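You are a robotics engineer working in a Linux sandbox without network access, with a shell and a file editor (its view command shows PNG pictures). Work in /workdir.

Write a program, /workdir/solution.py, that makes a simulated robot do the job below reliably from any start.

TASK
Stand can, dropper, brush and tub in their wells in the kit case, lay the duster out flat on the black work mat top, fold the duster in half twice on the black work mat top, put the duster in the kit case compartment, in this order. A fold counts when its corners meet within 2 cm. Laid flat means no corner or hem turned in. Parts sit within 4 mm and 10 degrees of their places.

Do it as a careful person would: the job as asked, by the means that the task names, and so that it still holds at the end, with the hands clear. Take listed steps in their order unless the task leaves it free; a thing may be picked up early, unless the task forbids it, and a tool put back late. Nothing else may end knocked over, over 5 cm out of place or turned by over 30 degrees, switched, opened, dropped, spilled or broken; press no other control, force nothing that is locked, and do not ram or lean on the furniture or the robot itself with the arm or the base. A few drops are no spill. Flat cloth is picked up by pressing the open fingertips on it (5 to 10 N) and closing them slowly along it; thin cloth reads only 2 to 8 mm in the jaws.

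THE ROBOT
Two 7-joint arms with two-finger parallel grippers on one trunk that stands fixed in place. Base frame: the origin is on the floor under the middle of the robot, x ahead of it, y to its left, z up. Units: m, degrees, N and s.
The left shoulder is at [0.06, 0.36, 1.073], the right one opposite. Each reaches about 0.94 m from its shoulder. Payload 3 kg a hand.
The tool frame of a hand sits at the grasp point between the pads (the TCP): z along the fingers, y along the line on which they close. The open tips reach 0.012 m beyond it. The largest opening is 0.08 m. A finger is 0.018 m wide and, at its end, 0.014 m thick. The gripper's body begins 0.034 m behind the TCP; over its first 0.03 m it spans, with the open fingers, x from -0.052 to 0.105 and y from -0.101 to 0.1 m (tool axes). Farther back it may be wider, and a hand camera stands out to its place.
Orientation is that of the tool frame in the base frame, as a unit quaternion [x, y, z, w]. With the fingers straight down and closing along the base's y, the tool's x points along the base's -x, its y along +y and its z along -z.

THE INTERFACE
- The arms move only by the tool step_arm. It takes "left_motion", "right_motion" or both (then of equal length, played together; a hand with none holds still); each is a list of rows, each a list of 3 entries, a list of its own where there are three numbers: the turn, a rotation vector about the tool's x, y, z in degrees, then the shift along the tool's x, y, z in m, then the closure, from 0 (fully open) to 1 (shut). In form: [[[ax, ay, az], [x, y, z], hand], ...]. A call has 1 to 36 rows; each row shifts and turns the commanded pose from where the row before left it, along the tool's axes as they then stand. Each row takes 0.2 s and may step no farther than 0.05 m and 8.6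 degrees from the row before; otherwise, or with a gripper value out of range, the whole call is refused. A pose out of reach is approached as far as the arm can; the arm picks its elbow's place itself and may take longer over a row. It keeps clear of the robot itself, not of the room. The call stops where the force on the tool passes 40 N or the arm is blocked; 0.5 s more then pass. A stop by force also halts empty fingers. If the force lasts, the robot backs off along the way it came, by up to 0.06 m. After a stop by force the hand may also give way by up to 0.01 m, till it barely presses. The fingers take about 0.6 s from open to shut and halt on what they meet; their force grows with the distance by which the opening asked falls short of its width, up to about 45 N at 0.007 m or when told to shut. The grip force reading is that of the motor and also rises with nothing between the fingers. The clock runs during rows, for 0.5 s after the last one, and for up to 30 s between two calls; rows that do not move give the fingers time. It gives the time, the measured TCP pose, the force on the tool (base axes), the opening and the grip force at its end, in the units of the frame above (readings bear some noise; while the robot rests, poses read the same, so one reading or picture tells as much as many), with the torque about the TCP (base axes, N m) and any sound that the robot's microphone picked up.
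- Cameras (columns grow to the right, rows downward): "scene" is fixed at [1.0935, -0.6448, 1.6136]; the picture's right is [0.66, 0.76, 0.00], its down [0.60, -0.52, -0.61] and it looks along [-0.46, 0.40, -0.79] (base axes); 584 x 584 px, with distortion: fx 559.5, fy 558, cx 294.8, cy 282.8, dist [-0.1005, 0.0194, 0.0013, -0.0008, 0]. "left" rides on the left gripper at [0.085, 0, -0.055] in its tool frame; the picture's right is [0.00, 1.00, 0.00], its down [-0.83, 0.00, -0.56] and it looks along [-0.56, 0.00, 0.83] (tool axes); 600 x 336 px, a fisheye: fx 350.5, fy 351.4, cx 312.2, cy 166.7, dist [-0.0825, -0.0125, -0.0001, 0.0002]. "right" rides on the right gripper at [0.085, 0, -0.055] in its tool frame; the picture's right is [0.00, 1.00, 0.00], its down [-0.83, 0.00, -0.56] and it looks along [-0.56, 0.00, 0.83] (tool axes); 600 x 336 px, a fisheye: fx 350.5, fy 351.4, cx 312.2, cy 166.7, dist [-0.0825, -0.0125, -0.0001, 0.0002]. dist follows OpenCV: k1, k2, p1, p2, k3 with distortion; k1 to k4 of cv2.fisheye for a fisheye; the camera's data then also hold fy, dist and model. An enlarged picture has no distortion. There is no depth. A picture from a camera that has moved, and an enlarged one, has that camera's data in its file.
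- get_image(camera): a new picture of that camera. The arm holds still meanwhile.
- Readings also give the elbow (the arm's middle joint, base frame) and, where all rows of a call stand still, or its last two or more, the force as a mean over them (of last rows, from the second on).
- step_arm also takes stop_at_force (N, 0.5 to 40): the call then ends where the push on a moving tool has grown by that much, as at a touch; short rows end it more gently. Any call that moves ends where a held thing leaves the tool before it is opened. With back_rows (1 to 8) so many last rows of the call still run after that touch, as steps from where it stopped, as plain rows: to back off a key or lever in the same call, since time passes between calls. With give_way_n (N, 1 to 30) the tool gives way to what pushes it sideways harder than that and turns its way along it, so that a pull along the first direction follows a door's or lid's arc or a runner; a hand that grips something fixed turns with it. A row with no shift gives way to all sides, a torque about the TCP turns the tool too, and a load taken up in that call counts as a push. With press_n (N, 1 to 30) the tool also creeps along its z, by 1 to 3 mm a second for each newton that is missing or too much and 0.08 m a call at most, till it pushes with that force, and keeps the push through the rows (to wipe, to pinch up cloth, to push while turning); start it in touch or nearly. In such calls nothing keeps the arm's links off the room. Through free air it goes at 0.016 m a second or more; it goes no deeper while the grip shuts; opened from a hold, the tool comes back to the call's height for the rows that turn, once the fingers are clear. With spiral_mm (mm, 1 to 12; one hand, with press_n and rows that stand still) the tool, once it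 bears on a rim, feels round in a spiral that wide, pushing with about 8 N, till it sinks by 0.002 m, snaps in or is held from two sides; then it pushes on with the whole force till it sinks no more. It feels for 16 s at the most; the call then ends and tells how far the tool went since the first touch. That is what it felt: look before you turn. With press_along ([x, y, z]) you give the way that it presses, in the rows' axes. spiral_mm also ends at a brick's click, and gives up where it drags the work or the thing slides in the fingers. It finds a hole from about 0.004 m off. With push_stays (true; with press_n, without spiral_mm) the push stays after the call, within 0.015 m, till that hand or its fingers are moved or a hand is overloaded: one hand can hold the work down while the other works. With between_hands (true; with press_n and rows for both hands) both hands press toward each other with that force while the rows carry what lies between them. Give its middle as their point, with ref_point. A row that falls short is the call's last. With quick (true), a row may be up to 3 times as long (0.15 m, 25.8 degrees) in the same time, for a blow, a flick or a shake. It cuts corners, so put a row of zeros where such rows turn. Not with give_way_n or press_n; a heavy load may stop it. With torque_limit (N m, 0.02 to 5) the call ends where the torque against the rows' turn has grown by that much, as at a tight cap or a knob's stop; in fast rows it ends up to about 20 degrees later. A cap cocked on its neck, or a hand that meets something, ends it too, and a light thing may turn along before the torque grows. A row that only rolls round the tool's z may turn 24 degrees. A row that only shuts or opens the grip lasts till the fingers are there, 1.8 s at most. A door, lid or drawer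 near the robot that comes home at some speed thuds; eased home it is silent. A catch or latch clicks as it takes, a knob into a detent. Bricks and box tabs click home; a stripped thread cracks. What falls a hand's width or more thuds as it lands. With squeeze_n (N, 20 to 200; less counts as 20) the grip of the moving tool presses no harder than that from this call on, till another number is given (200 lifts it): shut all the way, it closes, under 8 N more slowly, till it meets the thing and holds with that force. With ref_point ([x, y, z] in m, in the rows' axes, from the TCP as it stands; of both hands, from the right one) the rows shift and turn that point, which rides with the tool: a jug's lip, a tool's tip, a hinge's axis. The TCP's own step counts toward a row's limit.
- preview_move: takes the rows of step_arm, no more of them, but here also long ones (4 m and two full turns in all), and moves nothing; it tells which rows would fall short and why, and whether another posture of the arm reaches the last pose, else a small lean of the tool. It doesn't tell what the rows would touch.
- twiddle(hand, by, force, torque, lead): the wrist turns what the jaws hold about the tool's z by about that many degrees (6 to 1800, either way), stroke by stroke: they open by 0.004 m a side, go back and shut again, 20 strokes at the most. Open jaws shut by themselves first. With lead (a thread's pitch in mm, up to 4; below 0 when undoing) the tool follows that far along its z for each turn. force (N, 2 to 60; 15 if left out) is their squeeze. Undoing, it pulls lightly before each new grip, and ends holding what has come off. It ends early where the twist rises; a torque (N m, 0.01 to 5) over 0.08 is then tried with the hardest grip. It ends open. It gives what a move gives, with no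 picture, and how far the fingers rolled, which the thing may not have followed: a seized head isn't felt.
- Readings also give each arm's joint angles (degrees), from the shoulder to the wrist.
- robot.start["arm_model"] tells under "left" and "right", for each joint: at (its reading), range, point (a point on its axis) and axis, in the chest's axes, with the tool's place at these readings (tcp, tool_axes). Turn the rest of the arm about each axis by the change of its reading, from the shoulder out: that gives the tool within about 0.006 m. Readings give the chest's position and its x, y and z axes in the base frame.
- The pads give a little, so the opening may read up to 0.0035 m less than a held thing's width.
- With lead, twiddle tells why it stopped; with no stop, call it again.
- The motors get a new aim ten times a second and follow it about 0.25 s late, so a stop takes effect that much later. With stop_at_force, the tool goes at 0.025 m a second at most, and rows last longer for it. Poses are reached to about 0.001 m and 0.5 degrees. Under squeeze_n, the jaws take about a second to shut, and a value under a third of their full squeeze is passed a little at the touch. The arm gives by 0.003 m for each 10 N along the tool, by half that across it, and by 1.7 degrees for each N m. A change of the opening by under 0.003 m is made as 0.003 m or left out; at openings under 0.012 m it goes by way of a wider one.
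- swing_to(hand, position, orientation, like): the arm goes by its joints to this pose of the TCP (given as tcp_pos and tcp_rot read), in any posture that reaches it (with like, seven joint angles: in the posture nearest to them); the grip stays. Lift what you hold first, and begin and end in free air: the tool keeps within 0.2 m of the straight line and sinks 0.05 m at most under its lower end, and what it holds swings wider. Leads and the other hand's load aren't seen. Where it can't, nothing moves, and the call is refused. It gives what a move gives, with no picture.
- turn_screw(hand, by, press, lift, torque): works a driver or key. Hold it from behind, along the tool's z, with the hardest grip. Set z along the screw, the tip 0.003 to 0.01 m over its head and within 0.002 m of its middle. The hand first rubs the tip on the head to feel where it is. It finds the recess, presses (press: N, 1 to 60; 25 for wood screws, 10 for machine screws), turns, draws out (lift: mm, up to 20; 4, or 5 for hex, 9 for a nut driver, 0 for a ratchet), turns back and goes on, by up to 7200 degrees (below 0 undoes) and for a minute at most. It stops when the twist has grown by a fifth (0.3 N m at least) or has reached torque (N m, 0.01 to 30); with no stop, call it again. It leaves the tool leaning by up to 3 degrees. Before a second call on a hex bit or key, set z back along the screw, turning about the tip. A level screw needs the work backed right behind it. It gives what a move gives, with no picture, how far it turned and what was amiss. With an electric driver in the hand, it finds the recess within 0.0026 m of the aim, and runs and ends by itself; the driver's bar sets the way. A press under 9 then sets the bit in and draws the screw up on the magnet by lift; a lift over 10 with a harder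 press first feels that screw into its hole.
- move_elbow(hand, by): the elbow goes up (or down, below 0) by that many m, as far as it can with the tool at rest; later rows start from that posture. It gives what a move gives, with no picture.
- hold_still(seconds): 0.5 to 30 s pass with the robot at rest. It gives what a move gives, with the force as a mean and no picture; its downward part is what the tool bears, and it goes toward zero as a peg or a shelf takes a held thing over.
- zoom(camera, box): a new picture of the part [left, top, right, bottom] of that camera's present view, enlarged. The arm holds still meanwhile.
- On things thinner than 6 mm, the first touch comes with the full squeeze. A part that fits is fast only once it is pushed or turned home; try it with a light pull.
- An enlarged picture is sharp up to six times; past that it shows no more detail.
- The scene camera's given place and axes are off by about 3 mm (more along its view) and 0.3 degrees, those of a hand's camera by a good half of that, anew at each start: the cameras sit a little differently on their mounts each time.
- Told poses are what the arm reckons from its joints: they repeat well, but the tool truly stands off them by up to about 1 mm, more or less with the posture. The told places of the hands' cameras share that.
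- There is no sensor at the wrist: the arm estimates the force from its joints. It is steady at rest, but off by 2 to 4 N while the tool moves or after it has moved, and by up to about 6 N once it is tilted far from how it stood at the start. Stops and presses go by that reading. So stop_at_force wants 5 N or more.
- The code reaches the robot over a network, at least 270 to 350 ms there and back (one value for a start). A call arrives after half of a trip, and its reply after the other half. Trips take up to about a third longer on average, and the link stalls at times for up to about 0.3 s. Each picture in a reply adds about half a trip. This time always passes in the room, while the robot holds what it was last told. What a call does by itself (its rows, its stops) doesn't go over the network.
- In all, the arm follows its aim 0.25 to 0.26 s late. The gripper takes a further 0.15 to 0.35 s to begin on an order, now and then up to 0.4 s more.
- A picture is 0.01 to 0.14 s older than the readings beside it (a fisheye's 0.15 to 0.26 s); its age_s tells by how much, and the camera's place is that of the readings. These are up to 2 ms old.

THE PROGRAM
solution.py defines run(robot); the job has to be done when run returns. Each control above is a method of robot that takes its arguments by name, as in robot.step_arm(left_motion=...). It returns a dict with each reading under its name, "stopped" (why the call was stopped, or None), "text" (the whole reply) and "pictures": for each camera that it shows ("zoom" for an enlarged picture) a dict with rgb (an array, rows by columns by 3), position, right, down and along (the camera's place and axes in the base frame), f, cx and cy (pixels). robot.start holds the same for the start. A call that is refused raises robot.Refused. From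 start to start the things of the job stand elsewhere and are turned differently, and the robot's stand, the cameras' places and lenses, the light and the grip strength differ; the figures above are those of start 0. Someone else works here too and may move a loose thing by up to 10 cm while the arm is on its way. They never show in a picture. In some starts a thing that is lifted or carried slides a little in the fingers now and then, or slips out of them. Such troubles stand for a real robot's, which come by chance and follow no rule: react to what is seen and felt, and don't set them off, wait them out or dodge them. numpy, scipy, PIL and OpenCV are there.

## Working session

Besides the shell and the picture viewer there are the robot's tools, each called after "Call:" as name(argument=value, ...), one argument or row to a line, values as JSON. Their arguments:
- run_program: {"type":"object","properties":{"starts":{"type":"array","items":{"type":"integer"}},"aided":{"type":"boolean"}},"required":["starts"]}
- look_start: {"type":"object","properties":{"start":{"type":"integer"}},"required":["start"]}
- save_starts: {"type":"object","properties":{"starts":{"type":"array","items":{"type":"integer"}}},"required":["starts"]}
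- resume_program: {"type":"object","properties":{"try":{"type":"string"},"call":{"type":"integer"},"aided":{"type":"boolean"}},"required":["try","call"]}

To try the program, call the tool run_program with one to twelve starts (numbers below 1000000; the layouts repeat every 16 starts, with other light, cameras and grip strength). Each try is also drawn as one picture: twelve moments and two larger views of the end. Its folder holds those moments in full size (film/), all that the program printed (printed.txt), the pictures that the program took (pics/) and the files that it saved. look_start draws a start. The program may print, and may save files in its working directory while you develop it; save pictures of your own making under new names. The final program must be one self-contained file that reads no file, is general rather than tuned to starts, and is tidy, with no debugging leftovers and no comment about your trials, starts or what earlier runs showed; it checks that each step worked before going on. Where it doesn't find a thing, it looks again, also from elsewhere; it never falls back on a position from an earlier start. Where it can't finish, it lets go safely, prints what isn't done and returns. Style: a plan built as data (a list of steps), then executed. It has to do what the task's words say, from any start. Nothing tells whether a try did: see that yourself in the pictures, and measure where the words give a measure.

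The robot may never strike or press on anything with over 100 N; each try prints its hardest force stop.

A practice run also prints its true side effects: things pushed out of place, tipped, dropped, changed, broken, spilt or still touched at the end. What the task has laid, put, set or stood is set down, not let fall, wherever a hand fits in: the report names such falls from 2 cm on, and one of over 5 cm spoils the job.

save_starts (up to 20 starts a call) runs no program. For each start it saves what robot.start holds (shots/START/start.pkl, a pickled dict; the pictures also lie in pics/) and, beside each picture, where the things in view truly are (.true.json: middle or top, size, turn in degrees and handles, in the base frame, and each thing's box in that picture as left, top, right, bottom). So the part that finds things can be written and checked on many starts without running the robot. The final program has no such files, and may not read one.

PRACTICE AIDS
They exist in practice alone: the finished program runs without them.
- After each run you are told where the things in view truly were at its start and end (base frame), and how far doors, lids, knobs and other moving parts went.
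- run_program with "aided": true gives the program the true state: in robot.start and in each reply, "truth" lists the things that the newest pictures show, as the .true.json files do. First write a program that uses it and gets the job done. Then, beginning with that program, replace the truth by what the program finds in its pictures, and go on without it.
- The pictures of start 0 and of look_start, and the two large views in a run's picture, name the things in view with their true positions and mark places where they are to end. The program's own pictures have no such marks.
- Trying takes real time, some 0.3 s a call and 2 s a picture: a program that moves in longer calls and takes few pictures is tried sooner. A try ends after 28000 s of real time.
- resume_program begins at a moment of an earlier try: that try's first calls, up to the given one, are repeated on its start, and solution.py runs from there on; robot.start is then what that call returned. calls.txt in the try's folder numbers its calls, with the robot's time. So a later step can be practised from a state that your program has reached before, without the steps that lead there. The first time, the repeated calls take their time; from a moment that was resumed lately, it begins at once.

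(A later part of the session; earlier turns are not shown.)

```bash
cd /workdir && cat src/50_cloth.py src/80_plan.py
```

```text
# ---------------------------------------------------------------- handling cloth

GAP = 0.04              # the width of cloth that a pinch gathers
TOUCH_Z = 0.7575        # the TCP's height with the fingertips on cloth that lies on the mat
YAWS = {"left": (-250, 90), "right": (-130, 200)}
LEEWAY = 60             # the degrees by which a hand may lean to reach farther
NOWHERE = dict.fromkeys(SHOULDERS, np.zeros(3))


def in_reach(hand, pose, leeway=LEEWAY, level=np.zeros(3)):
    """The pose leaned away from the shoulder, about its fingertips, till the arm reaches it; `level` stays level."""
    tips = pose.at + 0.012 * pose.pointing
    away = tips - SHOULDERS[hand]
    away = unit((away - away @ level * level)[:2])
    for extra in range(0, leeway + 1, 2):
        leaned = replace(pose, lean=np.add(pose.lean[:2], extra * away))
        leaned = replace(leaned, at=tips - 0.012 * leaned.pointing)
        if reach_left(hand, leaned) >= 0.012:
            break
    return leaned


def drawn_in(way, leeway=LEEWAY):
    """A list of {hand: pose}, moved toward the robot as far as the arms need."""
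    for by in np.arange(0, 0.08, 0.004):
        moved = [{hand: pose.shifted(by * heading(160)) for hand, pose in poses.items()} for poses in way]
        if min(reach_left(hand, in_reach(hand, pose, leeway)) for poses in moved for hand, pose in poses.items()) >= 0.006:
            break
    return moved


def nip(hand, point, across, yaw, gap=GAP, lean=(0.0, 0.0), z=TOUCH_Z, leeway=LEEWAY):
    """The pose with the open fingertips on the cloth round a point, closing along a heading, at about that yaw."""
    yaw = min((y for y in across + 90 + 180 * np.arange(-4, 4) if YAWS[hand][0] < y < YAWS[hand][1]),
              key=lambda y: abs(y - yaw))
    pose = Pose(np.r_[point[:2], z - 0.012], yaw, lean, gap)
    pose = in_reach(hand, pose.shifted(-0.012 * pose.pointing), leeway, heading(across) * (gap > 0))
    return pose.shifted(0.009 * abs(pose.turn.as_matrix()[2, 0]) * UP)


def steep_drape(length, drag):
    """Stations (how far before its end, how far above) of a way that sets hanging cloth down on its lower edge."""
    arc = ((length + 0.014, length + 0.022), (length + 0.012, length), (0.62 * length + 0.004, 0.7 * length),
           (0.27 * length + 0.004, 0.37 * length), (0, 0.08 * length), (-drag, 0))
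    return [(back + drag, up) for back, up in arc]


def trailing_drape(length):
    """Stations of a way that first trails the lower edges over the mat, so that none of several layers tucks in."""
    return [(length + 0.075, length + 0.02), (length + 0.04, length - 0.022), (length - 0.01, length - 0.022),
            (0.52 * length, 0.5 * length), (0.012, 0.08 * length), (0, 0)]


class Hands:
    """Pinches, drapes and lets go of cloth with one hand or both."""

    def __init__(self, arms):
        self.arms = arms
        self.nips = {}          # how each hand was to be set on the cloth
        self.outward = NOWHERE  # the side of the finger that slid, where only one did
        self.held = {}          # the pose at which each hand pinched
        self.leeway = LEEWAY
        self.misses = 0         # pinches that have failed in a row

    def go(self, poses, step=0.025):
        """Lead the hands through a list of {hand: pose}."""
        self.arms.move({hand: [in_reach(hand, at[hand], self.leeway) for at in poses] for hand in poses[0]}, step)

    def hover(self, nips):
        """Bring the open hands over their nips, each from its own side."""
        now, middle = self.arms.pose, np.mean([pose.at for pose in nips.values()], 0)
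        apart = {hand: unit(pose.at - middle) for hand, pose in nips.items()}
        self.go([{hand: now[hand].raised_to(max(now[hand].at[2], TRAVEL_Z)) for hand in nips},
                 {hand: in_reach(hand, pose.raised_to(TRAVEL_Z).shifted(0.04 * apart[hand])) for hand, pose in nips.items()},
                 {hand: pose.shifted(0.06 * UP + 0.008 * apart[hand]) for hand, pose in nips.items()},
                 {hand: pose.shifted(0.022 * UP) for hand, pose in nips.items()}], step=0.045)

    def press(self, ways, force):
        """Follow poses with the fingertips pressed down."""
        down = unit(sum(self.arms.pose[hand].turn.inv().apply(-UP) for hand in ways))
        self.arms.play(ways, press_n=force, press_along=down.tolist())

    def touch(self, nips, leeway=LEEWAY):
        """Set the fingertips down on the cloth; returns the poses reached."""
        self.leeway = leeway
        self.hover(nips)
        self.arms.play({hand: [pose] for hand, pose in nips.items()}, step=0.006, stop_at_force=7)
        return {hand: self.arms.pose[hand].opened(pose.opening) for hand, pose in nips.items()}

    def rise(self, hands):
        self.arms.play({hand: [self.arms.pose[hand].shifted(rise * UP) for rise in (0.02, 0.1)] for hand in hands})

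    def tug(self, nips, ways):
        """Draw the cloth over the mat under the shut fingertips."""
        self.press({hand: [pose.shifted(ways[hand] * share) for share in (0, 0, 0, 0, *np.linspace(0.125, 1, 8))]
                    for hand, pose in self.touch(nips).items()}, 4)
        self.rise(nips)

    def pinch(self, nips, outward=NOWHERE, thinnest=0.001, thickest=FULL_OPENING, leeway=LEEWAY):
        """Press the fingertips on the cloth and close them slowly; with `outward`, only the outer finger slides."""
        arms = self.arms
        self.held, self.nips, self.outward = self.touch(nips, leeway), nips, outward
        steps = int(max(pose.opening - 0.008 for pose in nips.values()) / 0.0045)
        self.press({hand: [pose.opened(w).shifted(outward[hand] * (w - pose.opening) / 2)
                           for w in [pose.opening] * 4 + [*np.linspace(pose.opening, 0.008, steps + 1)[1:], 0, 0, 0]]
                    for hand, pose in self.held.items()}, 7)
        for _ in range(4):
            ways = {hand: way for hand in nips if (way := self.regrip(hand, thickest))}
            if ways:
                arms.play(ways)
        self.held = {hand: arms.pose[hand].opened(0) for hand in nips}
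        for hand in nips:
            if not thinnest < arms.width(hand) <= thickest:
                self.misses += 1
                raise Trouble(f"the {hand} hand has pinched {1000 * arms.width(hand):.1f} mm of cloth")
        self.misses = 0

    def regrip(self, hand, thickest):
        """The poses that grip anew where the jaws have halted on a bunch and so hold loosely; else none."""
        pose, width = self.arms.pose[hand], self.arms.width(hand)
        if width > thickest:
            eased = pose.raised_to(self.nips[hand].at[2] + 0.003)
            return [eased.opened(w) for w in (0.016, 0.016, 0.016, 0.011, 0.006, 0, 0, 0)]
        if self.arms.reply[hand + "_gripper_force"] < 11:
            return [pose.opened(w) for w in [max(width + 0.002, 0.005)] * 3 + [0] * 5]
        return []

    def grip_anew(self, hands):
        """Ease the jaws round cloth that rests on the mat, so that no layer stays caught on a fingertip."""
        self.arms.move({hand: [self.arms.pose[hand].opened(w) for w in [0.009] * 3 + [0] * 4] for hand in hands})

    def holds(self, hand):
        return self.arms.width(hand) > 0.001

    def check_hold(self):
        for hand in self.held:
            if not self.holds(hand):
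                raise Trouble(f"the duster is not in the {hand} hand")

    def middle(self):
        return np.mean([pose.at for pose in self.held.values()], 0)

    def placed(self, point, z, turn=0.0, lean=np.zeros(3)):
        """The holding hands, as far apart as they pinched, with their middle at a point and a height."""
        about = Rotation.from_euler("z", turn, degrees=True)
        return {hand: Pose(np.r_[point[:2], z] + about.apply((pose.at - self.middle()) * [1, 1, 0]), pose.yaw + turn,
                           (about.apply([*pose.lean[:2], 0]) + lean)[:2]) for hand, pose in self.held.items()}

    def carry(self, poses, step=0.025):
        self.go(poses, step)
        self.check_hold()

    def lift(self, *rises):
        start = self.middle()
        self.carry([self.placed(start, start[2] + rise) for rise in rises])

    def drape(self, stations, end, toward, turn, trail=0.0, step=0.018):
        """Lay hanging cloth down along a direction, with the fingers trailing by some degrees, up to an end point."""
        way = drawn_in([self.placed(end - toward * back, end[2] + up, turn, -trail * toward) for back, up in stations],
                       self.leeway)
        self.carry(way[:1])
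        self.carry(way[1:], step)

    def release(self, outward=np.zeros(3), opening=0.03, sweep=0.0):
        """Open and rise; with `outward`, only the outer finger moves, and then the inner one sweeps the loop over."""
        ways = {}
        for hand in self.held:
            way = [self.arms.pose[hand].opened(w).shifted(outward * w / 2)
                   for w in opening * np.array([0.25, 0.5, 0.75, 1, 1, 1])]
            ways[hand] = way + [way[-1].shifted(share * sweep * outward + rise * UP)
                                for share, rise in ((0.5, 0.006), (1, 0.012), (1, 0.03), (1, 0.1))]
        self.held = {}
        self.arms.play(ways)

    def unpinch(self, outward):
        """Let go by undoing the pinch: the fingertips stroke the gathered cloth flat."""
        arms, nips = self.arms, {hand: self.nips[hand] for hand in self.held}
        arms.play({hand: [arms.pose[hand].shifted(-0.008 * outward[hand]).raised_to(pose.at[2])]
                   for hand, pose in nips.items()}, step=0.005)
        ways = {}
        for hand, pose in nips.items():
            widest = pose.opening + (0.012 if outward[hand].any() else 0.003)
            ways[hand] = [arms.pose[hand].opened(w).shifted(outward[hand] * w / 2)
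                          for w in [0, 0, 0, *np.linspace(0.008, widest, 10), widest]]
        self.press(ways, 4 if any(outward[hand].any() for hand in nips) else 6)
        self.held = {}
        self.rise(nips)


# ---------------------------------------------------------------- the plan

@dataclass(frozen=True, eq=False)
class Step:
    name: str
    act: Callable           # does the step and looks at the outcome
    done: Callable          # tells, from what was last seen, whether the step is done
    recover: Callable       # makes things safe after the step has failed
    tries: int


def plan(bench):
    parts, duster = Parts(bench), Duster(bench)

    def stow_and_look_over():
        duster.stow()
        parts.check_wells()

    return [
        Step("find the mat and the case", bench.get_bearings, bench.has_bearings, bench.clear_hands, 3),
        *(Step(f"stand the {part.name} in its well", partial(parts.stand, part), partial(parts.is_seated, part),
               parts.recover, 16) for part in PARTS),
        *(Step(name, act, partial(duster.has_got_to, stage), duster.recover, tries) for name, act, stage, tries in (
            ("open the duster out on the mat", duster.open_out, OPEN, 8),
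            ("lay the duster flat", duster.lay_flat, FLAT, 8),
            ("fold the duster once", duster.fold_once, STRIP, 4),
            ("fold the duster again", duster.fold_again, SQUARE, 4),
            ("put the duster in the compartment", stow_and_look_over, STOWED, 4)))]


def execute(steps, mishaps):
    """Do the first step that is not done, again and again, till none is left or one has had all its tries."""
    tried, failed = Counter(), None
    while step := failed or next((step for step in steps if not step.done()), None):
        try:
            if failed:
                failed = None
                step.recover()
            elif tried[step] < step.tries:
                step.act()
                if not step.done():
                    raise Trouble("it does not look right")
                tried[step] += 1
            else:
                return
        except mishaps as mishap:
            print(f"{step.name}: {mishap}")
            tried[step] += 1
            failed = step if tried[step] <= step.tries else None


def run(robot):
    bench = Bench(robot)
    steps = plan(bench)
    execute(steps, (Trouble, robot.Refused))
    bench.clear_hands()
    undone = [step.name for step in steps if not step.done()]
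    print("not done: " + "; ".join(undone) if undone else "all done")
```

```bash
cd /workdir && cat src/60_duster.py
```

```text
# ---------------------------------------------------------------- spreading, folding and stowing the duster

RUMPLED, OPEN, FLAT, STRIP, SQUARE, STOWED = range(6)               # how far the duster has got
ASIDE = Pose(np.array([0.52, 0.25, 1.04]), -90.0, opening=GAP)      # where the left hand waits
FOLD_HEADING = 160      # the first fold is laid down this way, so that both hands reach the second
STRIP_GAP = 0.06        # a pinch of two layers gathers this much
WHOLE, HALF = (0.255, 0.28), (0.108, 0.156)                         # the lengths of a spread and of a folded side


class Duster:
    """Spreads the duster on the mat, folds it and stows it."""

    def __init__(self, bench):
        self.bench, self.arms, self.eyes = bench, bench.arms, bench.eyes
        self.hands = Hands(bench.arms)
        self.outline = None
        self.stage = RUMPLED

    def has_got_to(self, stage):
        return self.stage >= stage

    def on_mat(self, x, y, z):
        """A point counted from the mat's middle, along the base's axes."""
        return np.r_[self.bench.mat.origin + [x, y], z]

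    def margin(self, points):
        """How far inside the mat's edge the outermost of the points lies."""
        return MAT_SIDE / 2 - np.abs(self.bench.mat.from_base(points)).max()

    def looks(self, stage):
        """Whether the outline last seen fits a stage."""
        outline = self.outline
        if stage == STOWED:
            return within(self.bench.case.from_base(outline.rim), CASE_COMPARTMENT, -0.004).all()
        if stage == SQUARE:
            return outline.share < 0.31
        if stage == STRIP:
            return 0.46 < outline.share < 0.56 and outline.has_sides(HALF, (0.24, 0.29))
        if stage == FLAT:
            return (outline.share > 0.97 and outline.has_sides(WHOLE, WHOLE) and outline.bluntest_corner() < 109
                    and self.margin(outline.rim) > -0.006)
        return stage == RUMPLED or outline.share > 0.66 and self.margin(outline.middle) > 0

    def look(self, around, radius=0.2):
        """Look down on a place; tells whether the duster is there, all of it in view."""
        now = self.arms.pose
        above = {hand: pose.raised_to(max(pose.at[2], TRAVEL_Z)) for hand, pose in now.items()}
        aside = ASIDE.shifted([0, max(around[1] + 0.1, 0), 0])
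        self.arms.move({"left": [above["left"], above["left"].toward(aside, 0.25), aside],
                        "right": [above["right"], above["right"],
                                  looking_at(around - [0.04, 0, 0], 2.5 * radius, 0, opening=GAP)]}, step=0.048)
        for hand in SHOULDERS:
            self.arms.unwind(hand)
        view = self.eyes.zoom("right", around, radius)
        self.outline = find_duster(view, around, 1.3 * radius)
        return self.outline is not None and view.shows(self.outline.rim, border=4).all()

    def find(self, around=None):
        """Get the duster's outline where it is thought to be; else wherever a view of the whole bench shows it."""
        if around is not None and self.look(around):
            return
        for view in self.bench.overviews():
            rough = self.outline or find_duster(view, np.r_[np.mean(BENCH, 0), CLOTH_Z], 0.7, 0.003)
            if rough and (self.look(rough.middle) or self.outline and self.look(self.outline.middle, 0.24)):
                return
            self.outline = None
        raise Trouble("the duster is not to be seen")

    def judge(self, aim, around=None):
        """Look at the duster, on the mat unless told otherwise, and note how far it has got, up to an aim."""
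        self.find(self.on_mat(0, 0, MAT_Z) if around is None else around)
        self.stage = next(filter(self.looks, range(aim, -1, -1)))

    def lift_from_dish(self):
        """Pinch the two near corners, clear of the dish's walls, and lift them till the duster hangs spread."""
        corners = self.outline.corners()
        forward = bearing(corners[2] + corners[3] - corners[0] - corners[1])
        ahead, left = heading(forward), heading(forward + 90)
        depth = (self.outline.rim @ ahead).min() + 0.034 + 0.003 * self.hands.misses
        self.hands.pinch({hand: nip(hand, corner + ahead * (depth - corner @ ahead) + inset * left, forward, yaw, gap,
                                    (0, 12), 0.762)
                          for hand, corner, inset, yaw, gap in (("left", corners[0], -0.012, -90, 0.026),
                                                                ("right", corners[1], 0.017, 90, 0.035))})
        start = self.hands.middle()
        self.hands.carry([self.hands.placed(start + 0.01 * ahead, start[2] + 0.06)], step=0.02)
        self.hands.held = {hand: Pose(start + [0, side * 0.116, 0], -90 * side) for hand, side in zip(SHOULDERS, (1, -1))}
        self.hands.carry([self.hands.placed(start - [0, 0.05, 0], 1.02)], step=0.035)

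    def take_near_corners(self):
        """Pinch the near corners, close to their side edges. Returns the heading faced and how deep the pinches are."""
        corners = self.outline.corners()
        forward = bearing(corners[0] - corners[1]) - 90
        ahead, left = heading(forward), heading(forward + 90)
        nips = {}
        for hand, corner, side in zip(SHOULDERS, corners, (1, -1)):
            edge = (self.outline.beside(corner, -40 * side) - corner) @ left
            point = corner + ahead * (0.010 + 0.004 * (self.hands.misses % 3) + GAP / 2) + left * (edge - side * 0.013)
            nips[hand] = nip(hand, point, forward, -side * 110)
        self.hands.pinch(nips, dict.fromkeys(SHOULDERS, -ahead))
        return forward, (self.hands.middle() - corners[:2].mean(0)) @ ahead

    def lay_away(self, turn=0.0):
        """Drape the hanging duster away from the robot, so that its free edge lies flat on the near side."""
        stations = ((-0.16, 1.03, 0), (-0.15, 0.995, 0), (-0.06, 0.91, 10), (0.02, 0.845, 20), (0.07, 0.795, 25))
        way = drawn_in([self.hands.placed(self.on_mat(x, 0.01, 0), z, turn, lean * heading(0)) for x, z, lean in stations])
        self.hands.carry(way[:1], step=0.035)
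        self.hands.carry(way[1:])
        self.hands.release(opening=GAP)

    def open_out(self):
        """Lift the duster by its near corners, so that the rest falls open, and lay it on the mat."""
        self.find(self.outline and self.outline.middle)
        if self.bench.mat.from_base(self.outline.middle)[1] > MAT_SIDE / 2:
            self.lift_from_dish()
            self.lay_away()
        else:
            forward, _ = self.take_near_corners()
            self.hands.lift(0.04, DUSTER_SIDE)
            self.lay_away(-forward)
        self.judge(OPEN)

    def pull_taut(self):
        """Draw the near corners back and apart, till the sides and the near edge have no slack."""
        corners = self.outline.corners()
        left = unit(corners[0] - corners[1])
        apart = np.clip(DUSTER_SIDE - np.linalg.norm(corners[0] - corners[1]), 0, 0.04) / 2 + 0.002
        back = np.cross(UP, left)
        nips, ways = {}, {}
        for hand, near, far, side in zip(SHOULDERS, corners, corners[::-1], (1, -1)):
            nips[hand] = nip(hand, near - 0.012 * back - 0.012 * side * left, bearing(back), -90 * side, 0)
            slack = np.clip(DUSTER_SIDE - np.linalg.norm(near - far), 0, 0.04)
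            ways[hand] = back * (slack + np.clip(self.margin(near + slack * back) - 0.005, 0, 0.008)) + side * apart * left
        self.hands.tug(nips, ways)

    def lay_flat(self):
        """Take the near corners, drape the duster toward the robot and pull it taut."""
        forward, inset = self.take_near_corners()
        length, toward = DUSTER_SIDE - inset, heading(180)
        self.hands.lift(0.04, length + 0.03)
        self.hands.drape(steep_drape(length, 0.008), self.on_mat(inset - 0.133, 0.012, 0.768), toward, -forward, step=0.022)
        self.hands.unpinch(dict.fromkeys(SHOULDERS, toward))
        self.judge(OPEN)
        for _ in range(2):
            if self.stage < FLAT and self.outline.share > 0.88:
                self.pull_taut()
                self.judge(FLAT)
        if self.stage < FLAT:
            self.stage = RUMPLED        # the far corners fall open when it is lifted next, the near ones the time after

    def fold_once(self):
        """Pinch both ends of the middle line, lift it till the halves hang together, and drape them."""
        corners = self.outline.corners()
        left, right = (corners[0] + corners[3]) / 2, (corners[1] + corners[2]) / 2
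        line = bearing(left - right)
        self.hands.pinch({hand: nip(hand, end + 0.001 * heading(line - 90) - side * 0.02 * heading(line), line + 90, -90 * side)
                          for hand, end, side in zip(SHOULDERS, (left, right), (1, -1))})
        length, toward = (DUSTER_SIDE - GAP) / 2, heading(FOLD_HEADING)
        self.hands.lift(0.04, length + 0.03)
        self.hands.drape(steep_drape(length, 0.012), self.on_mat(-0.045, 0.012, 0.761) + toward * (length - DUSTER_SIDE / 4),
                         toward, FOLD_HEADING - 90 - line, trail=12)
        self.hands.release(toward)
        self.judge(STRIP)

    def bulges(self, hand, toward):
        """Whether the lowest layer has caught on a hand's front finger, and so loops out ahead of it."""
        pose, view = self.arms.pose[hand], self.eyes.look(hand)
        ahead = 0.006 * np.sign(pose.turn.inv().apply(toward)[1])
        below_finger = pose.at + pose.turn.apply([(0.009, ahead, z) for z in np.arange(0.012, 0.03, 0.001)])
        return view.sample(below_finger, colour_map(view, "yellow")).mean() > 0.08

    def fold_again(self):
        """Fold the strip as the sheet was folded: the left hand at its closed edge, the right at the open one."""
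        corners = self.outline.corners(FOLD_HEADING + 180)
        toward = unit(corners[2] - corners[3])
        closed, opened = corners[:2].mean(0), corners[2:].mean(0)
        across = np.cross(toward, UP)

        # The hands lean apart to clear each other; the right one little, so that its fingertips press both layers.
        self.hands.pinch({hand: nip(hand, point, bearing(toward), bearing(across) - 90 - 90 * np.sign(lean), STRIP_GAP,
                                    -lean * across[:2], TOUCH_Z + 0.001, leeway=0)
                          for hand, point, lean in (("left", closed - 0.010 * across, 24.5), ("right", opened + 0.013 * across, -9))},
                         thickest=0.0055, leeway=0)
        self.hands.held["right"] = replace(self.hands.held["right"].shifted(-0.003 * across), lean=18 * across[:2])
        length, turn = (DUSTER_SIDE - STRIP_GAP) / 2 + 0.005, -10
        toward = heading(bearing(toward) + turn)
        drape = partial(self.hands.drape, end=self.on_mat(-0.06, -0.09, 0.765), toward=toward, turn=turn, trail=20)
        self.hands.lift(0.04, length + 0.03)
        drape(trailing_drape(length))
        for _ in range(2):
            caught = [hand for hand in SHOULDERS if self.bulges(hand, toward)]
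            if not caught:
                break
            self.hands.grip_anew(caught)
            drape([(0.04, 0.6 * length), (0.1, length + 0.03), *trailing_drape(length)])
        self.hands.release(toward, 0.04, 0.015)
        self.judge(SQUARE)

    def stow(self):
        """Take the folded duster by its last fold and draw it, its front well clear of the wall, into the compartment."""
        case, rim, middle = self.bench.case, self.outline.rim, self.outline.middle
        corners = self.outline.corners(FOLD_HEADING - 90)
        out, along = heading(bearing(corners[0] - corners[1]) + 90), heading(case.yaw - 90)
        edge = middle + out * ((rim - middle) @ out)[np.abs(np.cross(rim - middle, out)[:, 2]) < 0.012].max()
        gap = 0.025 + 0.006 * self.hands.misses     # a wider pinch would draw the upper half over the lower
        self.hands.pinch({"right": nip("right", edge + (0.006 - gap / 2) * out, bearing(out), -30, gap, -8 * out[:2], TOUCH_Z + 0.002)},
                         {"right": out})
        turn = (bearing(along) - bearing(out) + 180) % 360 - 180
        x, wall = np.mean(CASE_COMPARTMENT, 0)[0] + 0.004, CASE_OUTLINE[1][1]
        stations = ((0.11, 0.785, 0), (0.07, 0.815, -8), (0.035, 0.835, -12), (-0.02, 0.835, -12), (-0.08, 0.815, -8),
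                    (-0.125, 0.785, 0), (-0.158, 0.765, 8))
        self.hands.carry([self.hands.placed(self.hands.middle() + 0.02 * out, 0.775)]
                         + [self.hands.placed(case.to_base(x, wall + y, 0), z, turn, lean * along) for y, z, lean in stations],
                         step=0.011)
        self.hands.release(opening=0.022)
        self.judge(STOWED, case.to_base(x, 0, MAT_Z))

    def recover(self):
        """After a mishap: lay down what the hands still hold, and look how the duster lies."""
        arms, hands = self.arms, self.hands
        arms.read(arms.robot.hold_still(seconds=0.5))
        height = max((arms.pose[hand].at[2] for hand in hands.held), default=0)
        if height > 0.82:
            hands.held = {hand: arms.pose[hand].opened(0) for hand in hands.held if hands.holds(hand)}
            if hands.held:
                self.lay_away()
        elif height > 0.775:
            hands.release()
        elif hands.held:
            hands.unpinch(hands.outward)
        self.judge(self.stage, self.outline and self.outline.middle)
```

```bash
cd /workdir && sed -n 95,190p src/40_parts.py; cat dev/build.sh dev/x_all.py; nproc
```

```text
WELL_DEPTH = CASE_BLOCK_Z - CASE_FLOOR_Z
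LOOKOUTS = ((-0.05, 0.16, -90, 12), (-0.05, 0.16, 90, 12), (-0.05, 0.0, 0, 10), (-0.05, 0.42, 0, 10),
            (0.15, 0.1, 0, 25), (-0.05, -0.2, 0, 10))       # x and y in the case's frame, the hand's yaw and tilt
REST = (-0.02, -0.04)                                       # where on the mat a fallen part is stood up again
SIDINGS = ((0.05, 0.10), (0.09, -0.02), (-0.13, -0.10))     # where on the mat a part that is in the way may wait
TILTS = (0, 10, 20, 25, 30, 38)                             # of the fingers against a standing part
TAPS = [radius * heading(a) for radius, step in ((0, 360), (0.0015, 60), (0.003, 40)) for a in range(0, 360, step)]


def grip_point(foot, axis, height):
    """Where the jaws take a part: at a height above its foot, but with the fingertips clear of the table."""
    point = foot + axis * height
    return np.r_[point[:2], max(point[2], MAT_Z + 0.017)]


def grips(foot, axis, height, tilt, opening):
    """The poses that hold a part, the fingers tilted that much against its axis; below zero, with the camera on top."""
    upright = range(-100, 131, 10) if tilt >= 0 else range(140, 201, 10)
    for azimuth in upright if stands(axis) else [a for a in bearing(axis) + [0, 360] if -150 < a < 215]:
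        pose = Pose(grip_point(foot, axis, height), azimuth, tilt * heading(azimuth)[:2], opening)
        yield pose if stands(axis) else pose.tipped(UP, axis)


def backed_off(pose):
    """The pose drawn back along the fingers till the whole hand is above the tallest part."""
    lowest = clearance(pose, np.zeros((0, 3))) + MAT_Z
    return pose.shifted(pose.pointing * max(LOOK_Z - lowest, 0.045) / pose.pointing[2])


def rate_grip(pose, obstacles):
    """How good a grip pose is: room around the hand on its way in counts most."""
    if pose.pointing[2] > -0.5 or min(reach_left("right", end) for end in (pose, backed_off(pose))) < 0:
        return -1.0
    room = min(clearance(pose.toward(backed_off(pose), share), obstacles) for share in (0, 0.3, 0.6))
    return min(room, 0.012) + 0.1 * min(reach_left("right", pose), 0.02) - 0.00001 * abs(pose.yaw - 15)


class Parts:
    """Finds the parts and stands them in their wells with the right hand."""

    def __init__(self, bench):
        self.bench, self.arms, self.eyes = bench, bench.arms, bench.eyes
        self.spots = {}         # foot and axis of each part
        self.seated = []
        self.unsure = set()     # parts that may have fallen over
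        self.in_hand = None
        self.hold = None        # foot and axis, in the tool frame, of the part in the hand

    def well(self, part):
        return self.bench.case.to_base(0, part.well_y, CASE_FLOOR_Z)

    def is_seated(self, part):
        return part in self.seated

    def loose(self):
        return [part for part in PARTS if part not in self.seated]

    def obstacles(self, but):
        spots = {**self.spots, **{part: (self.well(part), UP) for part in self.seated}}
        return np.concatenate([case_skin(self.bench.case)]
                              + [part_skin(part, *spot) for part, spot in spots.items() if part is not but])

    def note(self, view, parts, around, reach):
        """Note those of the parts that a picture shows near a place, and return them."""
        ground, found = self.bench.ground(around, reach), []
        for part in parts:
            known = self.spots.get(part)
            spot = (find_fallen_part if known is None and part in self.unsure else find_part)([view], part, ground)
            if spot:
                found.append(part)
                if known is None or np.linalg.norm(spot[0] - known[0]) > 0.008:
                    self.spots[part] = spot
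        return found

    def survey(self, wanted):
        """Look from several sides till all loose parts are found, and farther off till the wanted one is."""
        self.spots = {}
        for k, (x, y, yaw, tilt) in enumerate(LOOKOUTS):
            middle = self.bench.case.to_base(x, y, TABLE_Z + 0.03)
            self.bench.travel("right", looking_at(middle, 0.42, yaw, tilt * heading(yaw)[:2]))
            for side in (-0.11, 0.11):
                missing = [part for part in self.loose() if part not in self.spots]
                if not missing or k > 2 and wanted not in missing:
                    return
                self.note(self.eyes.zoom("right", middle + side * heading(yaw + 90), 0.19), missing, middle, 0.35)
            if len(self.spots) == len(self.loose()):
                return
        if wanted not in self.spots:
            self.unsure.add(wanted)
            raise Trouble(f"the {wanted.name} is not to be seen")

    def goals(self, part):
        """Where to take a part, and by which heights and tilts: to its well; else to the mat, upright or lying handily."""
        rest, top = self.bench.mat.to_base(*REST, MAT_Z), [part.grip_height]
        return [((self.well(part), UP), product(top, TILTS)), ((rest, UP), product(top, TILTS + (-35, -50, -58))),
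                ((rest + part.radius * UP, heading(130)), product(top + [0.04, 0.02], (90, 75, 60, 105, 120)))]
#!/bin/bash
# build.sh experiment.py
cd /workdir; cat src/[0-8]*.py dev/devtools.py "$@" > solution.py; python3 -m py_compile solution.py && rm -rf __pycache__
import json
def rec(**k): log('REC', json.dumps(k, default=lambda v: np.round(v, 5).tolist()))
def mm(v): return str((np.array(v)*1000).round().astype(int).tolist()).replace(' ', '')
def maxd(C): return round(max(np.linalg.norm(p-q) for p in C for q in C)*1000)
def by_place(C): return [int(np.argmax(C[:, :2] @ d)) for d in ((-1,1), (-1,-1), (1,-1), (1,1))]
STATE = dict(order=[0,1,2,3], notes=[], stage='')
def own():
    t = TRUTH.get('duster'); return None if t is None else np.array(t['own_corners'])[STATE['order']]
_judge = Duster.judge
def judge(self, aim, around=None):
    _judge(self, aim, around); o = self.outline; C = own()
    log('   JUDGE', aim, self.stage, round(o.share, 3), round(o.bluntest_corner()), TRUTH.get('duster'))
    if C is None: return
    if aim == FLAT: STATE['order'] = by_place(np.array(TRUTH['duster']['own_corners']))
    rec(stage=STATE['stage'], tag='done', aim=aim, got=self.stage, C=own(), Q=o.corners(), n=self.arms.robot.n)
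    F = np.array([-heading(FOLD_HEADING), heading(FOLD_HEADING-90)]).T
    if aim == STRIP: STATE['notes'].append(f"f1 {mm((C[3]-C[0])@F)}{mm((C[2]-C[1])@F)}")
    if aim == SQUARE: STATE['notes'].append(f"f2 {maxd(C)} {mm((C-C.mean(0))@F)}")
    if aim == STOWED: STATE['notes'].append(f"end {maxd(C)}")
Duster.judge = judge
_lift = Hands.lift
def lift(self, *rises):
    if STATE['stage'].startswith('fold') and PROBE and len(rises) > 1:
        _lift(self, rises[0]); rises = rises[1:]
        for c in SHOULDERS: self.arms.robot.get_image(camera=c)
        rec(stage=STATE['stage'], tag='lift', C=own(), **{h: self.arms.pose[h].at for h in SHOULDERS}, w=[self.arms.width(h) for h in SHOULDERS], n=self.arms.robot.n)
    _lift(self, *rises)
Hands.lift = lift
_pinch = Hands.pinch
def pinch(self, nips, *a, **k):
    try: _pinch(self, nips, *a, **k)
    finally:
        if STATE['stage'] in ('fold the duster again', 'put the duster in the compartment'): STATE['notes'].append('w' + '/'.join(f"{self.arms.width(h)*1e3:.1f}" for h in nips))
Hands.pinch = pinch
_bulges = Duster.bulges
def bulges(self, hand, toward):
    r = _bulges(self, hand, toward); C = own()
    if r: STATE['notes'].append(f"bulge {hand} {maxd(C) if C is not None else ''}")
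    return r
Duster.bulges = bulges
_plan = plan
def plan(bench):
    def wrap(step):
        def act():
            STATE['stage'] = step.name; log('=====', step.name, 'call', bench.arms.robot.n)
            try: step.act()
            except Exception as e:
                log('TROUBLE', traceback.format_exc() if not isinstance(e, Trouble) else e)
                raise Trouble(str(e).replace('; the commanded pose is now the measured one', '')[-70:]) if isinstance(e, Trouble) else e
        def recover():
            log('===== recover', step.name, 'call', bench.arms.robot.n); step.recover()
        return replace(step, act=act, recover=recover)
    return [wrap(s) for s in _plan(bench)]
_run = run
PROBE = True
def run(robot):
    try: _run(Spy(robot))
    except Exception as e:
        log(traceback.format_exc()); print('CRASH', repr(e)[:200])
    print(*STATE['notes'])
2
```

```bash
cd /workdir && ls runs | tail -40; grep -v "^ *$" runs/080_start106/log.txt | cut -c1-220 | head -150
```

```text
068_start5
068_start6
068_start7
068_start8
068_start9
069_start7
070_start1
070_start10
070_start11
070_start12
070_start14
070_start15
070_start4
070_start5
070_start6
070_start7
070_start8
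070_start9
071_start1
072_start15
073_start1
074_start15
075_start1
076_start1
077_start1
078_start1
079_start15
080_start100
080_start101
080_start102
080_start103
080_start105
080_start106
080_start107
080_start108
080_start111
080_start96
080_start97
080_start99
081_start1
===== find the mat and the case call 0
    find_case Frame(origin=array([ 0.803, -0.518]), yaw=0.0)
    find_mat Frame(origin=array([ 0.734, -0.146]), yaw=0.0)
#1 t=3.5 real=5 l9   | l [0.4491,0.4798,1.0502] F[-0.7,1.4,-0.5] w0.08 g0.0 J[18,-28,-34,145,-17,59,-49]
#2 t=7.0 real=7 r13   | r [0.7376,-0.5647,0.9503] F[-1.7,-1.2,-0.3] w0.08 g0.0 J[-24,28,7,105,6,29,-113]
#3 zoom camera=right,box=[148, 0, 475, 326]
    find_case Frame(origin=array([ 0.8  , -0.515]), yaw=0.0)
#4 t=11.8 real=13 r13   | r [0.7438,-0.5144,0.9796] F[-0.7,-0.6,-0.8] w0.08 g0.0 J[-3,32,-12,87,7,61,-16]
#5 zoom camera=right,box=[184, 0, 441, 258]
#6 t=14.2 real=17 r3   | r [0.7465,-0.5154,0.8989] F[-1.5,-1.0,-0.3] w0.08 g0.1 J[-6,33,-8,103,14,30,-24]
#7 zoom camera=right,box=[144, 0, 480, 336]
#8 t=18.4 real=21 r14   | r [0.7408,-0.4771,0.9334] F[-2.3,-0.9,-0.9] w0.08 g0.0 J[12,28,-23,109,30,27,60]
#9 zoom camera=right,box=[162, 0, 459, 296]
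    fit_wells [ 0.8001 -0.5167] 0.21 0.95
mount [2.5e-05, 0.000607, 0.000101, 0.00097, -7.8e-05, 0.000629]
===== stand the can in its well call 9
#10 t=21.4 real=25 r7   | r [0.7482,-0.1817,1.0552] F[-0.1,-1.7,1.2] w0.08 g0.1 J[39,38,-32,72,7,78,101]
#11 zoom camera=right,box=[70, 0, 378, 308]
#12 zoom camera=right,box=[249, 0, 557, 307]
#13 preview_move r9
#14 t=29.4 real=37 r16   | r [0.7408,-0.3715,0.877] F[-2.1,-1.2,-0.8] w0.0539 g0.1 J[10,37,-13,96,11,49,-17]
#15 get_image camera=right
#16 zoom camera=right,box=[157, 0, 461, 305]
    fit_part can [ 0.7407 -0.371   0.7402] [0.2 0.4] 0.93 err [ 0.9 -0.7  0.2] tilt 0
    fit_part can [ 0.7404 -0.3711  0.7403] [0.3 0.4] 0.94 err [ 0.8 -0.6  0.3] tilt 0
#17 t=31.9 real=41 r1   | r [0.7413,-0.3707,0.8682] F[-1.3,-1.3,1.3] w0.0539 g0.1 J[10,38,-13,96,11,48,-18]
#18 t=34.2 real=43 r7,stop_at_force=7   | r [0.7411,-0.3706,0.835] F[-0.8,-1.0,0.4] w0.0539 g0.1 J[10,41,-12,96,12,44,-18]
#19 t=36.0 real=45 r1   | r [0.7408,-0.3701,0.834] F[0.4,-1.8,-1.0] w0.0362 g25.9 J[10,41,-12,95,11,45,-18]
#20 zoom camera=right,box=[144, 0, 480, 336]
    fit_part can [ 0.7397 -0.371   0.7419] [0.2 0.6] 0.94 err [-0.1 -0.4  1.9] tilt 0
    fit_part can [ 0.7398 -0.371   0.7416] [0.3 0.7] 0.93 err [ 0.1 -0.4  1.6] tilt 0
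    fit_part can [ 0.745  -0.3713  0.7308] [-3.4  0.8] 0.75 err [ 1.7 -0.5 -9.3] tilt 0
    fit_part can [ 0.7396 -0.371   0.7422] [0.1 0.6] 0.95 err [-0.3 -0.4  2.2] tilt 0
#21 t=39.2 real=50 r8   | r [0.8,-0.4456,0.8973] F[-0.5,-1.6,0.6] w0.0362 g25.8 J[2,47,-13,74,11,60,-22]
#22 zoom camera=right,box=[144, 0, 480, 336]
    fit_part can [ 0.7973 -0.4452  0.8052] [ 1.5 -0.3] 0.91 err [-0.3 -0.5  2.2] tilt 0
    fit_part can [ 0.7974 -0.4452  0.8048] [ 1.6 -0.3] 0.91 err [-0.1 -0.4  1.8] tilt 0
    fit_part can [ 0.7979 -0.4451  0.8037] [ 1.6 -0.3] 0.89 err [ 0.4 -0.4  0.7] tilt 0
    fit_part can [ 0.7972 -0.4452  0.8056] [ 1.4 -0.3] 0.91 err [-0.5 -0.5  2.6] tilt 0
#23 get_image camera=right
    fit_wells [ 0.8005 -0.5174] -0.01 0.78
#24 t=41.6 real=56 r1   | r [0.8006,-0.4452,0.8838] F[-1.3,-1.6,-0.4] w0.0362 g26.1 J[2,48,-13,75,11,58,-22]
#25 t=42.9 real=58 r2   | r [0.8005,-0.4464,0.8693] F[-0.7,0.0,0.2] w0.0362 g26.3 J[2,50,-12,74,11,57,-22]
#26 t=45.4 real=61 r8,stop_at_force=7   | r [0.7999,-0.4463,0.8538] F[-1.1,0.0,0.1] w0.0362 g25.2 J[2,51,-12,75,12,56,-22]
#27 t=48.2 real=64 r8,stop_at_force=7 STOP row 8 (right hand): touch  | r [0.8014,-0.446,0.8382] F[0.0,-0.7,0.0] w0.036 g26.0 J[2,52,-12,74,12,54,-22]
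#28 t=49.6 real=65 r1   | r [0.8014,-0.446,0.8382] F[0.1,-0.8,-0.2] w0.0461 g0.0 J[2,52,-12,74,12,54,-22]
#29 t=51.3 real=67 r4   | r [0.8007,-0.446,0.8826] F[-3.2,-1.7,-1.0] w0.0461 g0.1 J[2,48,-12,75,11,58,-22]
#30 t=53.8 real=68 r4   | r [0.7136,-0.5174,0.9653] F[-1.8,-0.6,-0.1] w0.0798 g0.2 J[-1,22,-14,110,16,35,-25]
#31 zoom camera=right,box=[155, 0, 468, 313]
    fills_well can True
    fills_well dropper False
    fills_well brush False
    fills_well tub False
    fit_wells [ 0.8006 -0.5171] 0.08 0.99
    fit_part can [ 0.802  -0.445   0.7433] [-0.1 -0.4] 0.92 err [ 1.9  0.7 -0.7] tilt 0
    sits_at can True
===== stand the dropper in its well call 31
#32 preview_move r8
#33 t=58.9 real=74 r7   | r [0.8587,-0.3645,0.8791] F[-3.0,-0.8,-0.9] w0.0377 g0.1 J[2,48,-2,86,21,18,-27]
#34 get_image camera=right
#35 zoom camera=right,box=[223, 21, 403, 202]
    fit_part dropper [ 0.9101 -0.3545  0.7401] [0.2 0.1] 0.96 err [1.2 0.6 0.1] tilt 0
    fit_part dropper [ 0.9098 -0.3546  0.7401] [0.7 0.2] 0.96 err [1.2 0.6 0.1] tilt 0
#36 t=61.7 real=79 r2   | r [0.8719,-0.3603,0.8577] F[-2.2,0.4,-2.4] w0.0377 g0.0 J[2,52,-2,81,20,18,-26]
#37 t=65.8 real=83 r16,stop_at_force=7   | r [0.9117,-0.3557,0.7903] F[-2.6,1.5,-0.2] w0.0377 g0.0 J[2,69,-3,60,18,22,-23]
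#38 t=67.5 real=85 r1   | r [0.9104,-0.3543,0.7899] F[-2.7,-0.6,-0.5] w0.02 g25.9 J[3,69,-3,61,18,21,-23]
#39 zoom camera=right,box=[163, 36, 462, 336]
    fit_part dropper [ 0.9086 -0.3554  0.7419] [0.4 0.9] 1.0 err [-0.1  0.2  1.9] tilt 1
    fit_part dropper [ 0.9107 -0.3551  0.7386] [-1.8  0.7] 0.76 err [ 0.5  0.4 -1.5] tilt 1
    fit_part dropper [ 0.9109 -0.3551  0.7299] [-1.7  0.5] 0.67 err [  0.8   0.2 -10.1] tilt 1
    fit_part dropper [ 0.9085 -0.3554  0.742 ] [0.2 0.9] 1.0 err [-0.3  0.2  2. ] tilt 1
#40 t=72.5 real=92 r17   | r [0.7999,-0.4911,0.8544] F[-3.3,-0.6,-3.1] w0.0197 g26.0 J[-27,53,16,76,22,53,-100]
#41 zoom camera=right,box=[159, 31, 463, 336]
    fit_part dropper [ 0.7988 -0.4925  0.8034] [-0.7 -0.7] 0.97 err [-0.7 -0.9  2.4] tilt 0
    fit_part dropper [ 0.7988 -0.4923  0.8032] [-0.5 -0.5] 0.96 err [-0.5 -0.7  2.2] tilt 0
    fit_part dropper [ 0.7988 -0.4931  0.798 ] [-0.8  0.6] 0.67 err [-0.7 -0.7 -3. ] tilt 0
    fit_part dropper [ 0.7978 -0.4941  0.815 ] [0.6 1.3] 0.82 err [-0.8 -1.3 14. ] tilt 0
#42 get_image camera=right
    fit_wells [ 0.8003 -0.5169] -0.06 0.47
#43 t=75.0 real=97 r1   | r [0.8018,-0.4894,0.8414] F[-3.0,-2.0,-1.7] w0.0197 g26.3 J[-26,54,16,75,21,52,-100]
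#44 t=76.3 real=99 r2   | r [0.8013,-0.4895,0.8287] F[-4.0,-0.9,-0.2] w0.0197 g26.0 J[-27,55,16,75,21,51,-101]
#45 t=78.9 real=101 r8,stop_at_force=7   | r [0.8018,-0.4895,0.8128] F[-2.8,-1.5,-1.4] w0.0197 g26.1 J[-27,57,16,74,21,50,-101]
#46 t=81.6 real=105 r8,stop_at_force=7 STOP row 8 (right hand): touch  | r [0.8014,-0.4901,0.7962] F[-1.5,-1.4,-0.5] w0.0197 g26.1 J[-26,59,16,73,21,50,-101]
#47 t=83.1 real=106 r1   | r [0.8014,-0.49,0.7962] F[-1.5,-1.4,-0.6] w0.0299 g0.1 J[-26,59,16,73,21,50,-101]
#48 t=85.5 real=108 r7   | r [0.7843,-0.5324,0.8772] F[-1.9,-1.4,-2.0] w0.0299 g0.0 J[-31,50,16,77,21,56,-102]
#49 t=89.2 real=112 r13   | r [0.7123,-0.5167,0.9657] F[-1.8,-0.5,0.9] w0.0798 g0.0 J[-9,21,-5,110,10,34,-21]
#50 zoom camera=right,box=[156, 0, 468, 312]
    fills_well can True
    fills_well dropper True
    fills_well brush False
    fills_well tub False
    fit_wells [ 0.8005 -0.5174] 0.08 1.0
    fit_part can [ 0.8018 -0.4448  0.7434] [-0.1 -0.6] 0.97 err [ 1.7  1.6 -0.6] tilt 0
    sits_at can True
    fit_part dropper [ 0.8016 -0.4912  0.7441] [-0.6 -0.3] 0.94 err [1.2 0.6 0.1] tilt 0
    sits_at dropper True
===== stand the brush in its well call 50
#51 preview_move r7
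#52 t=93.3 real=118 r6   | r [0.6616,-0.3577,0.8748] F[-1.3,-0.3,0.4] w0.0458 g0.0 J[2,25,-2,116,2,40,-11]
#53 get_image camera=right
#54 zoom camera=right,box=[168, 15, 416, 262]
    fit_part brush [ 0.6584 -0.3669  0.7401] [0.1 0. ] 0.84 err [0.4 0.1 0.1] tilt 0
    fit_part brush [ 0.6583 -0.3669  0.7401] [0.1 0. ] 0.84 err [0.4 0.1 0.1] tilt 0
#55 t=95.8 real=122 r1   | r [0.6589,-0.3673,0.8599] F[-0.8,-0.8,-0.7] w0.0458 g0.1 J[2,26,-2,117,2,37,-12]
#56 t=98.7 real=124 r9,stop_at_force=7   | r [0.6587,-0.3668,0.8197] F[-0.3,-0.4,1.7] w0.0458 g0.1 J[2,31,-2,116,2,33,-12]
#57 t=100.5 real=126 r1   | r [0.6588,-0.3669,0.8186] F[0.3,0.4,0.9] w0.0267 g26.1 J[2,31,-2,116,2,33,-12]
#58 zoom camera=right,box=[144, 0, 480, 336]
    fit_part brush [ 0.6584 -0.3669  0.7404] [0.5 0.2] 0.85 err [0.8 0.3 0.4] tilt 0
    fit_part brush [ 0.661  -0.3663  0.7354] [-3.9 -0.8] 0.86 err [-0.   0.1 -4.7] tilt 0
    fit_part brush [ 0.6584 -0.3668  0.7326] [-0.  0.] 0.71 err [ 0.4  0.2 -7.4] tilt 0
    fit_part brush [ 0.6582 -0.3669  0.7409] [0.3 0.1] 0.84 err [0.5 0.2 0.9] tilt 0
#59 t=104.9 real=131 r13   | r [0.8004,-0.532,0.8824] F[-1.5,-1.7,-1.0] w0.0267 g26.1 J[-15,51,2,69,-2,60,-62]
#60 zoom camera=right,box=[148, 6, 477, 336]
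    fit_part brush [ 0.8013 -0.5307  0.8012] [-3.3 -3.9] 0.75 err [-1.4 -1.7 -3. ] tilt 0
    fit_part brush [ 0.8016 -0.5303  0.8002] [-3.1 -3.7] 0.78 err [-0.9 -1.3 -3.9] tilt 0
    fit_part brush [ 0.8023 -0.5303  0.7904] [-6.  -4.2] 0.59 err [ -2.4  -1.6 -13.9] tilt 0
    fit_part brush [ 0.7995 -0.5326  0.8059] [-0.2 -0.2] 0.81 err [-0.7 -0.8  1.9] tilt 0
#61 get_image camera=right
    fit_wells [ 0.8003 -0.5178] 0.16 0.82
#62 t=107.5 real=137 r2   | r [0.7997,-0.5329,0.8621] F[0.0,1.4,-0.5] w0.0267 g26.3 J[-17,52,4,71,0,56,-64]
#63 t=108.8 real=138 r2   | r [0.8005,-0.5338,0.848] F[-1.9,-2.9,1.6] w0.0267 g25.8 J[-17,53,4,71,1,55,-64]
#64 t=110.5 real=139 r8,stop_at_force=7 STOP row 4 (right hand): touch  | r [0.8003,-0.5329,0.8479] F[-1.0,-1.4,1.4] w0.0267 g26.1 J[-17,53,4,71,1,55,-64]
#65 t=111.8 real=141 r2   | r [0.8014,-0.5334,0.8483] F[-1.6,-1.6,2.0] w0.0267 g26.2 J[-17,53,4,70,0,55,-64]
#66 t=113.5 real=143 r8,stop_at_force=7 STOP row 4 (right hand): touch  | r [0.8016,-0.5336,0.8483] F[-0.3,-1.2,0.5] w0.0267 g26.0 J[-17,53,4,70,0,55,-64]
#67 t=114.8 real=144 r2   | r [0.8007,-0.5319,0.8478] F[-1.5,-1.1,0.9] w0.0267 g25.7 J[-17,53,4,71,0,55,-64]
#68 t=116.5 real=146 r8,stop_at_force=7 STOP row 4 (right hand): touch  | r [0.8011,-0.5319,0.8479] F[-1.1,-1.1,0.4] w0.0267 g25.7 J[-17,53,4,71,0,55,-64]
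#69 t=117.8 real=149 r2   | r [0.7989,-0.5318,0.8478] F[1.4,-1.7,1.3] w0.0267 g25.9 J[-17,52,4,72,0,54,-64]
#70 t=119.5 real=151 r8,stop_at_force=7 STOP row 4 (right hand): touch  | r [0.7987,-0.5322,0.8477] F[0.5,-1.2,0.3] w0.0267 g25.3 J[-17,53,4,72,0,54,-64]
#71 t=120.8 real=153 r2   | r [0.7989,-0.5321,0.8478] F[-0.1,-1.1,1.8] w0.0267 g26.4 J[-17,53,4,71,0,55,-64]
#72 t=122.6 real=155 r8,stop_at_force=7 STOP row 4 (right hand): touch  | r [0.7993,-0.5325,0.8476] F[-0.8,-0.5,1.3] w0.0267 g25.9 J[-17,53,4,71,0,55,-64]
#73 t=123.9 real=156 r2   | r [0.7986,-0.5336,0.8475] F[-1.0,0.4,1.1] w0.0264 g26.2 J[-17,53,4,71,0,54,-64]
#74 t=125.8 real=160 r8,stop_at_force=7 STOP row 5 (right hand): touch  | r [0.7988,-0.5349,0.8473] F[0.5,-0.2,0.5] w0.0264 g25.8 J[-17,53,4,71,0,55,-64]
#75 t=127.1 real=161 r2   | r [0.7998,-0.5333,0.847] F[0.5,-1.0,-0.8] w0.0264 g26.2 J[-17,53,4,71,0,55,-64]
#76 t=128.8 real=163 r8,stop_at_force=7 STOP row 4 (right hand): touch  | r [0.8016,-0.5342,0.847] F[-1.7,-0.9,-0.6] w0.0264 g25.8 J[-17,53,4,70,0,55,-64]
#77 t=130.1 real=165 r2   | r [0.8022,-0.5327,0.8472] F[-2.1,-1.5,1.0] w0.0264 g25.9 J[-17,54,4,70,0,55,-64]
#78 t=131.8 real=167 r8,stop_at_force=7 STOP row 4 (right hand): touch  | r [0.8023,-0.5325,0.8472] F[-1.2,-2.2,-0.9] w0.0264 g26.3 J[-17,54,4,70,0,55,-64]
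#79 t=133.1 real=169 r2   | r [0.8017,-0.5309,0.8475] F[-1.5,-1.3,-0.3] w0.0264 g26.3 J[-17,53,4,70,0,55,-64]
#80 t=134.8 real=171 r8,stop_at_force=7 STOP row 4 (right hand): touch  | r [0.802,-0.5314,0.8474] F[-1.0,-2.0,0.3] w0.0264 g26.3 J[-17,53,4,70,0,55,-64]
#81 t=136.1 real=173 r2   | r [0.8004,-0.5304,0.8474] F[-0.1,-1.9,-0.1] w0.0264 g25.8 J[-17,53,4,71,0,54,-64]
#82 t=137.8 real=175 r8,stop_at_force=7 STOP row 4 (right hand): touch  | r [0.8008,-0.5306,0.8473] F[-0.7,-2.2,-0.3] w0.0264 g25.7 J[-17,53,4,71,0,55,-64]
#83 t=139.1 real=177 r2   | r [0.7987,-0.529,0.8476] F[0.1,-1.5,1.3] w0.0264 g26.5 J[-16,52,4,72,0,54,-64]
#84 t=140.8 real=180 r8,stop_at_force=7 STOP row 4 (right hand): touch  | r [0.7986,-0.5301,0.8477] F[-0.7,-2.3,0.1] w0.0264 g25.9 J[-16,53,4,72,0,54,-64]
#85 t=142.1 real=182 r2   | r [0.7975,-0.5315,0.8477] F[-0.1,-1.1,1.1] w0.0264 g26.1 J[-17,52,5,72,0,54,-64]
#86 t=143.9 real=184 r8,stop_at_force=7 STOP row 5 (right hand): touch  | r [0.7969,-0.532,0.8476] F[-0.1,-2.1,0.7] w0.0264 g25.9 J[-17,52,5,72,0,54,-64]
#87 t=145.2 real=185 r2   | r [0.7972,-0.5338,0.8475] F[0.6,-0.6,1.8] w0.0264 g25.7 J[-17,52,4,72,0,54,-64]
#88 t=146.9 real=187 r8,stop_at_force=7 STOP row 4 (right hand): touch  | r [0.7974,-0.5339,0.8473] F[0.4,-1.1,-0.4] w0.0264 g25.9 J[-17,53,4,72,0,54,-64]
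#89 t=148.3 real=189 r2   | r [0.798,-0.5351,0.8476] F[-1.0,-1.5,-0.5] w0.0264 g26.1 J[-17,52,5,72,0,54,-64]
#90 t=150.1 real=191 r8,stop_at_force=7 STOP row 4 (right hand): touch  | r [0.7989,-0.5357,0.8473] F[-0.8,-0.7,0.0] w0.0261 g26.5 J[-17,53,5,72,0,54,-64]
#91 t=151.3 real=192 r2   | r [0.7996,-0.536,0.8471] F[-1.1,0.3,-0.9] w0.0261 g25.9 J[-17,53,5,71,0,55,-64]
#92 t=153.3 real=194 r8,stop_at_force=7 STOP row 5 (right hand): touch  | r [0.8005,-0.5362,0.8467] F[-1.0,-0.1,-0.6] w0.0264 g26.3 J[-17,53,5,70,0,55,-64]
```

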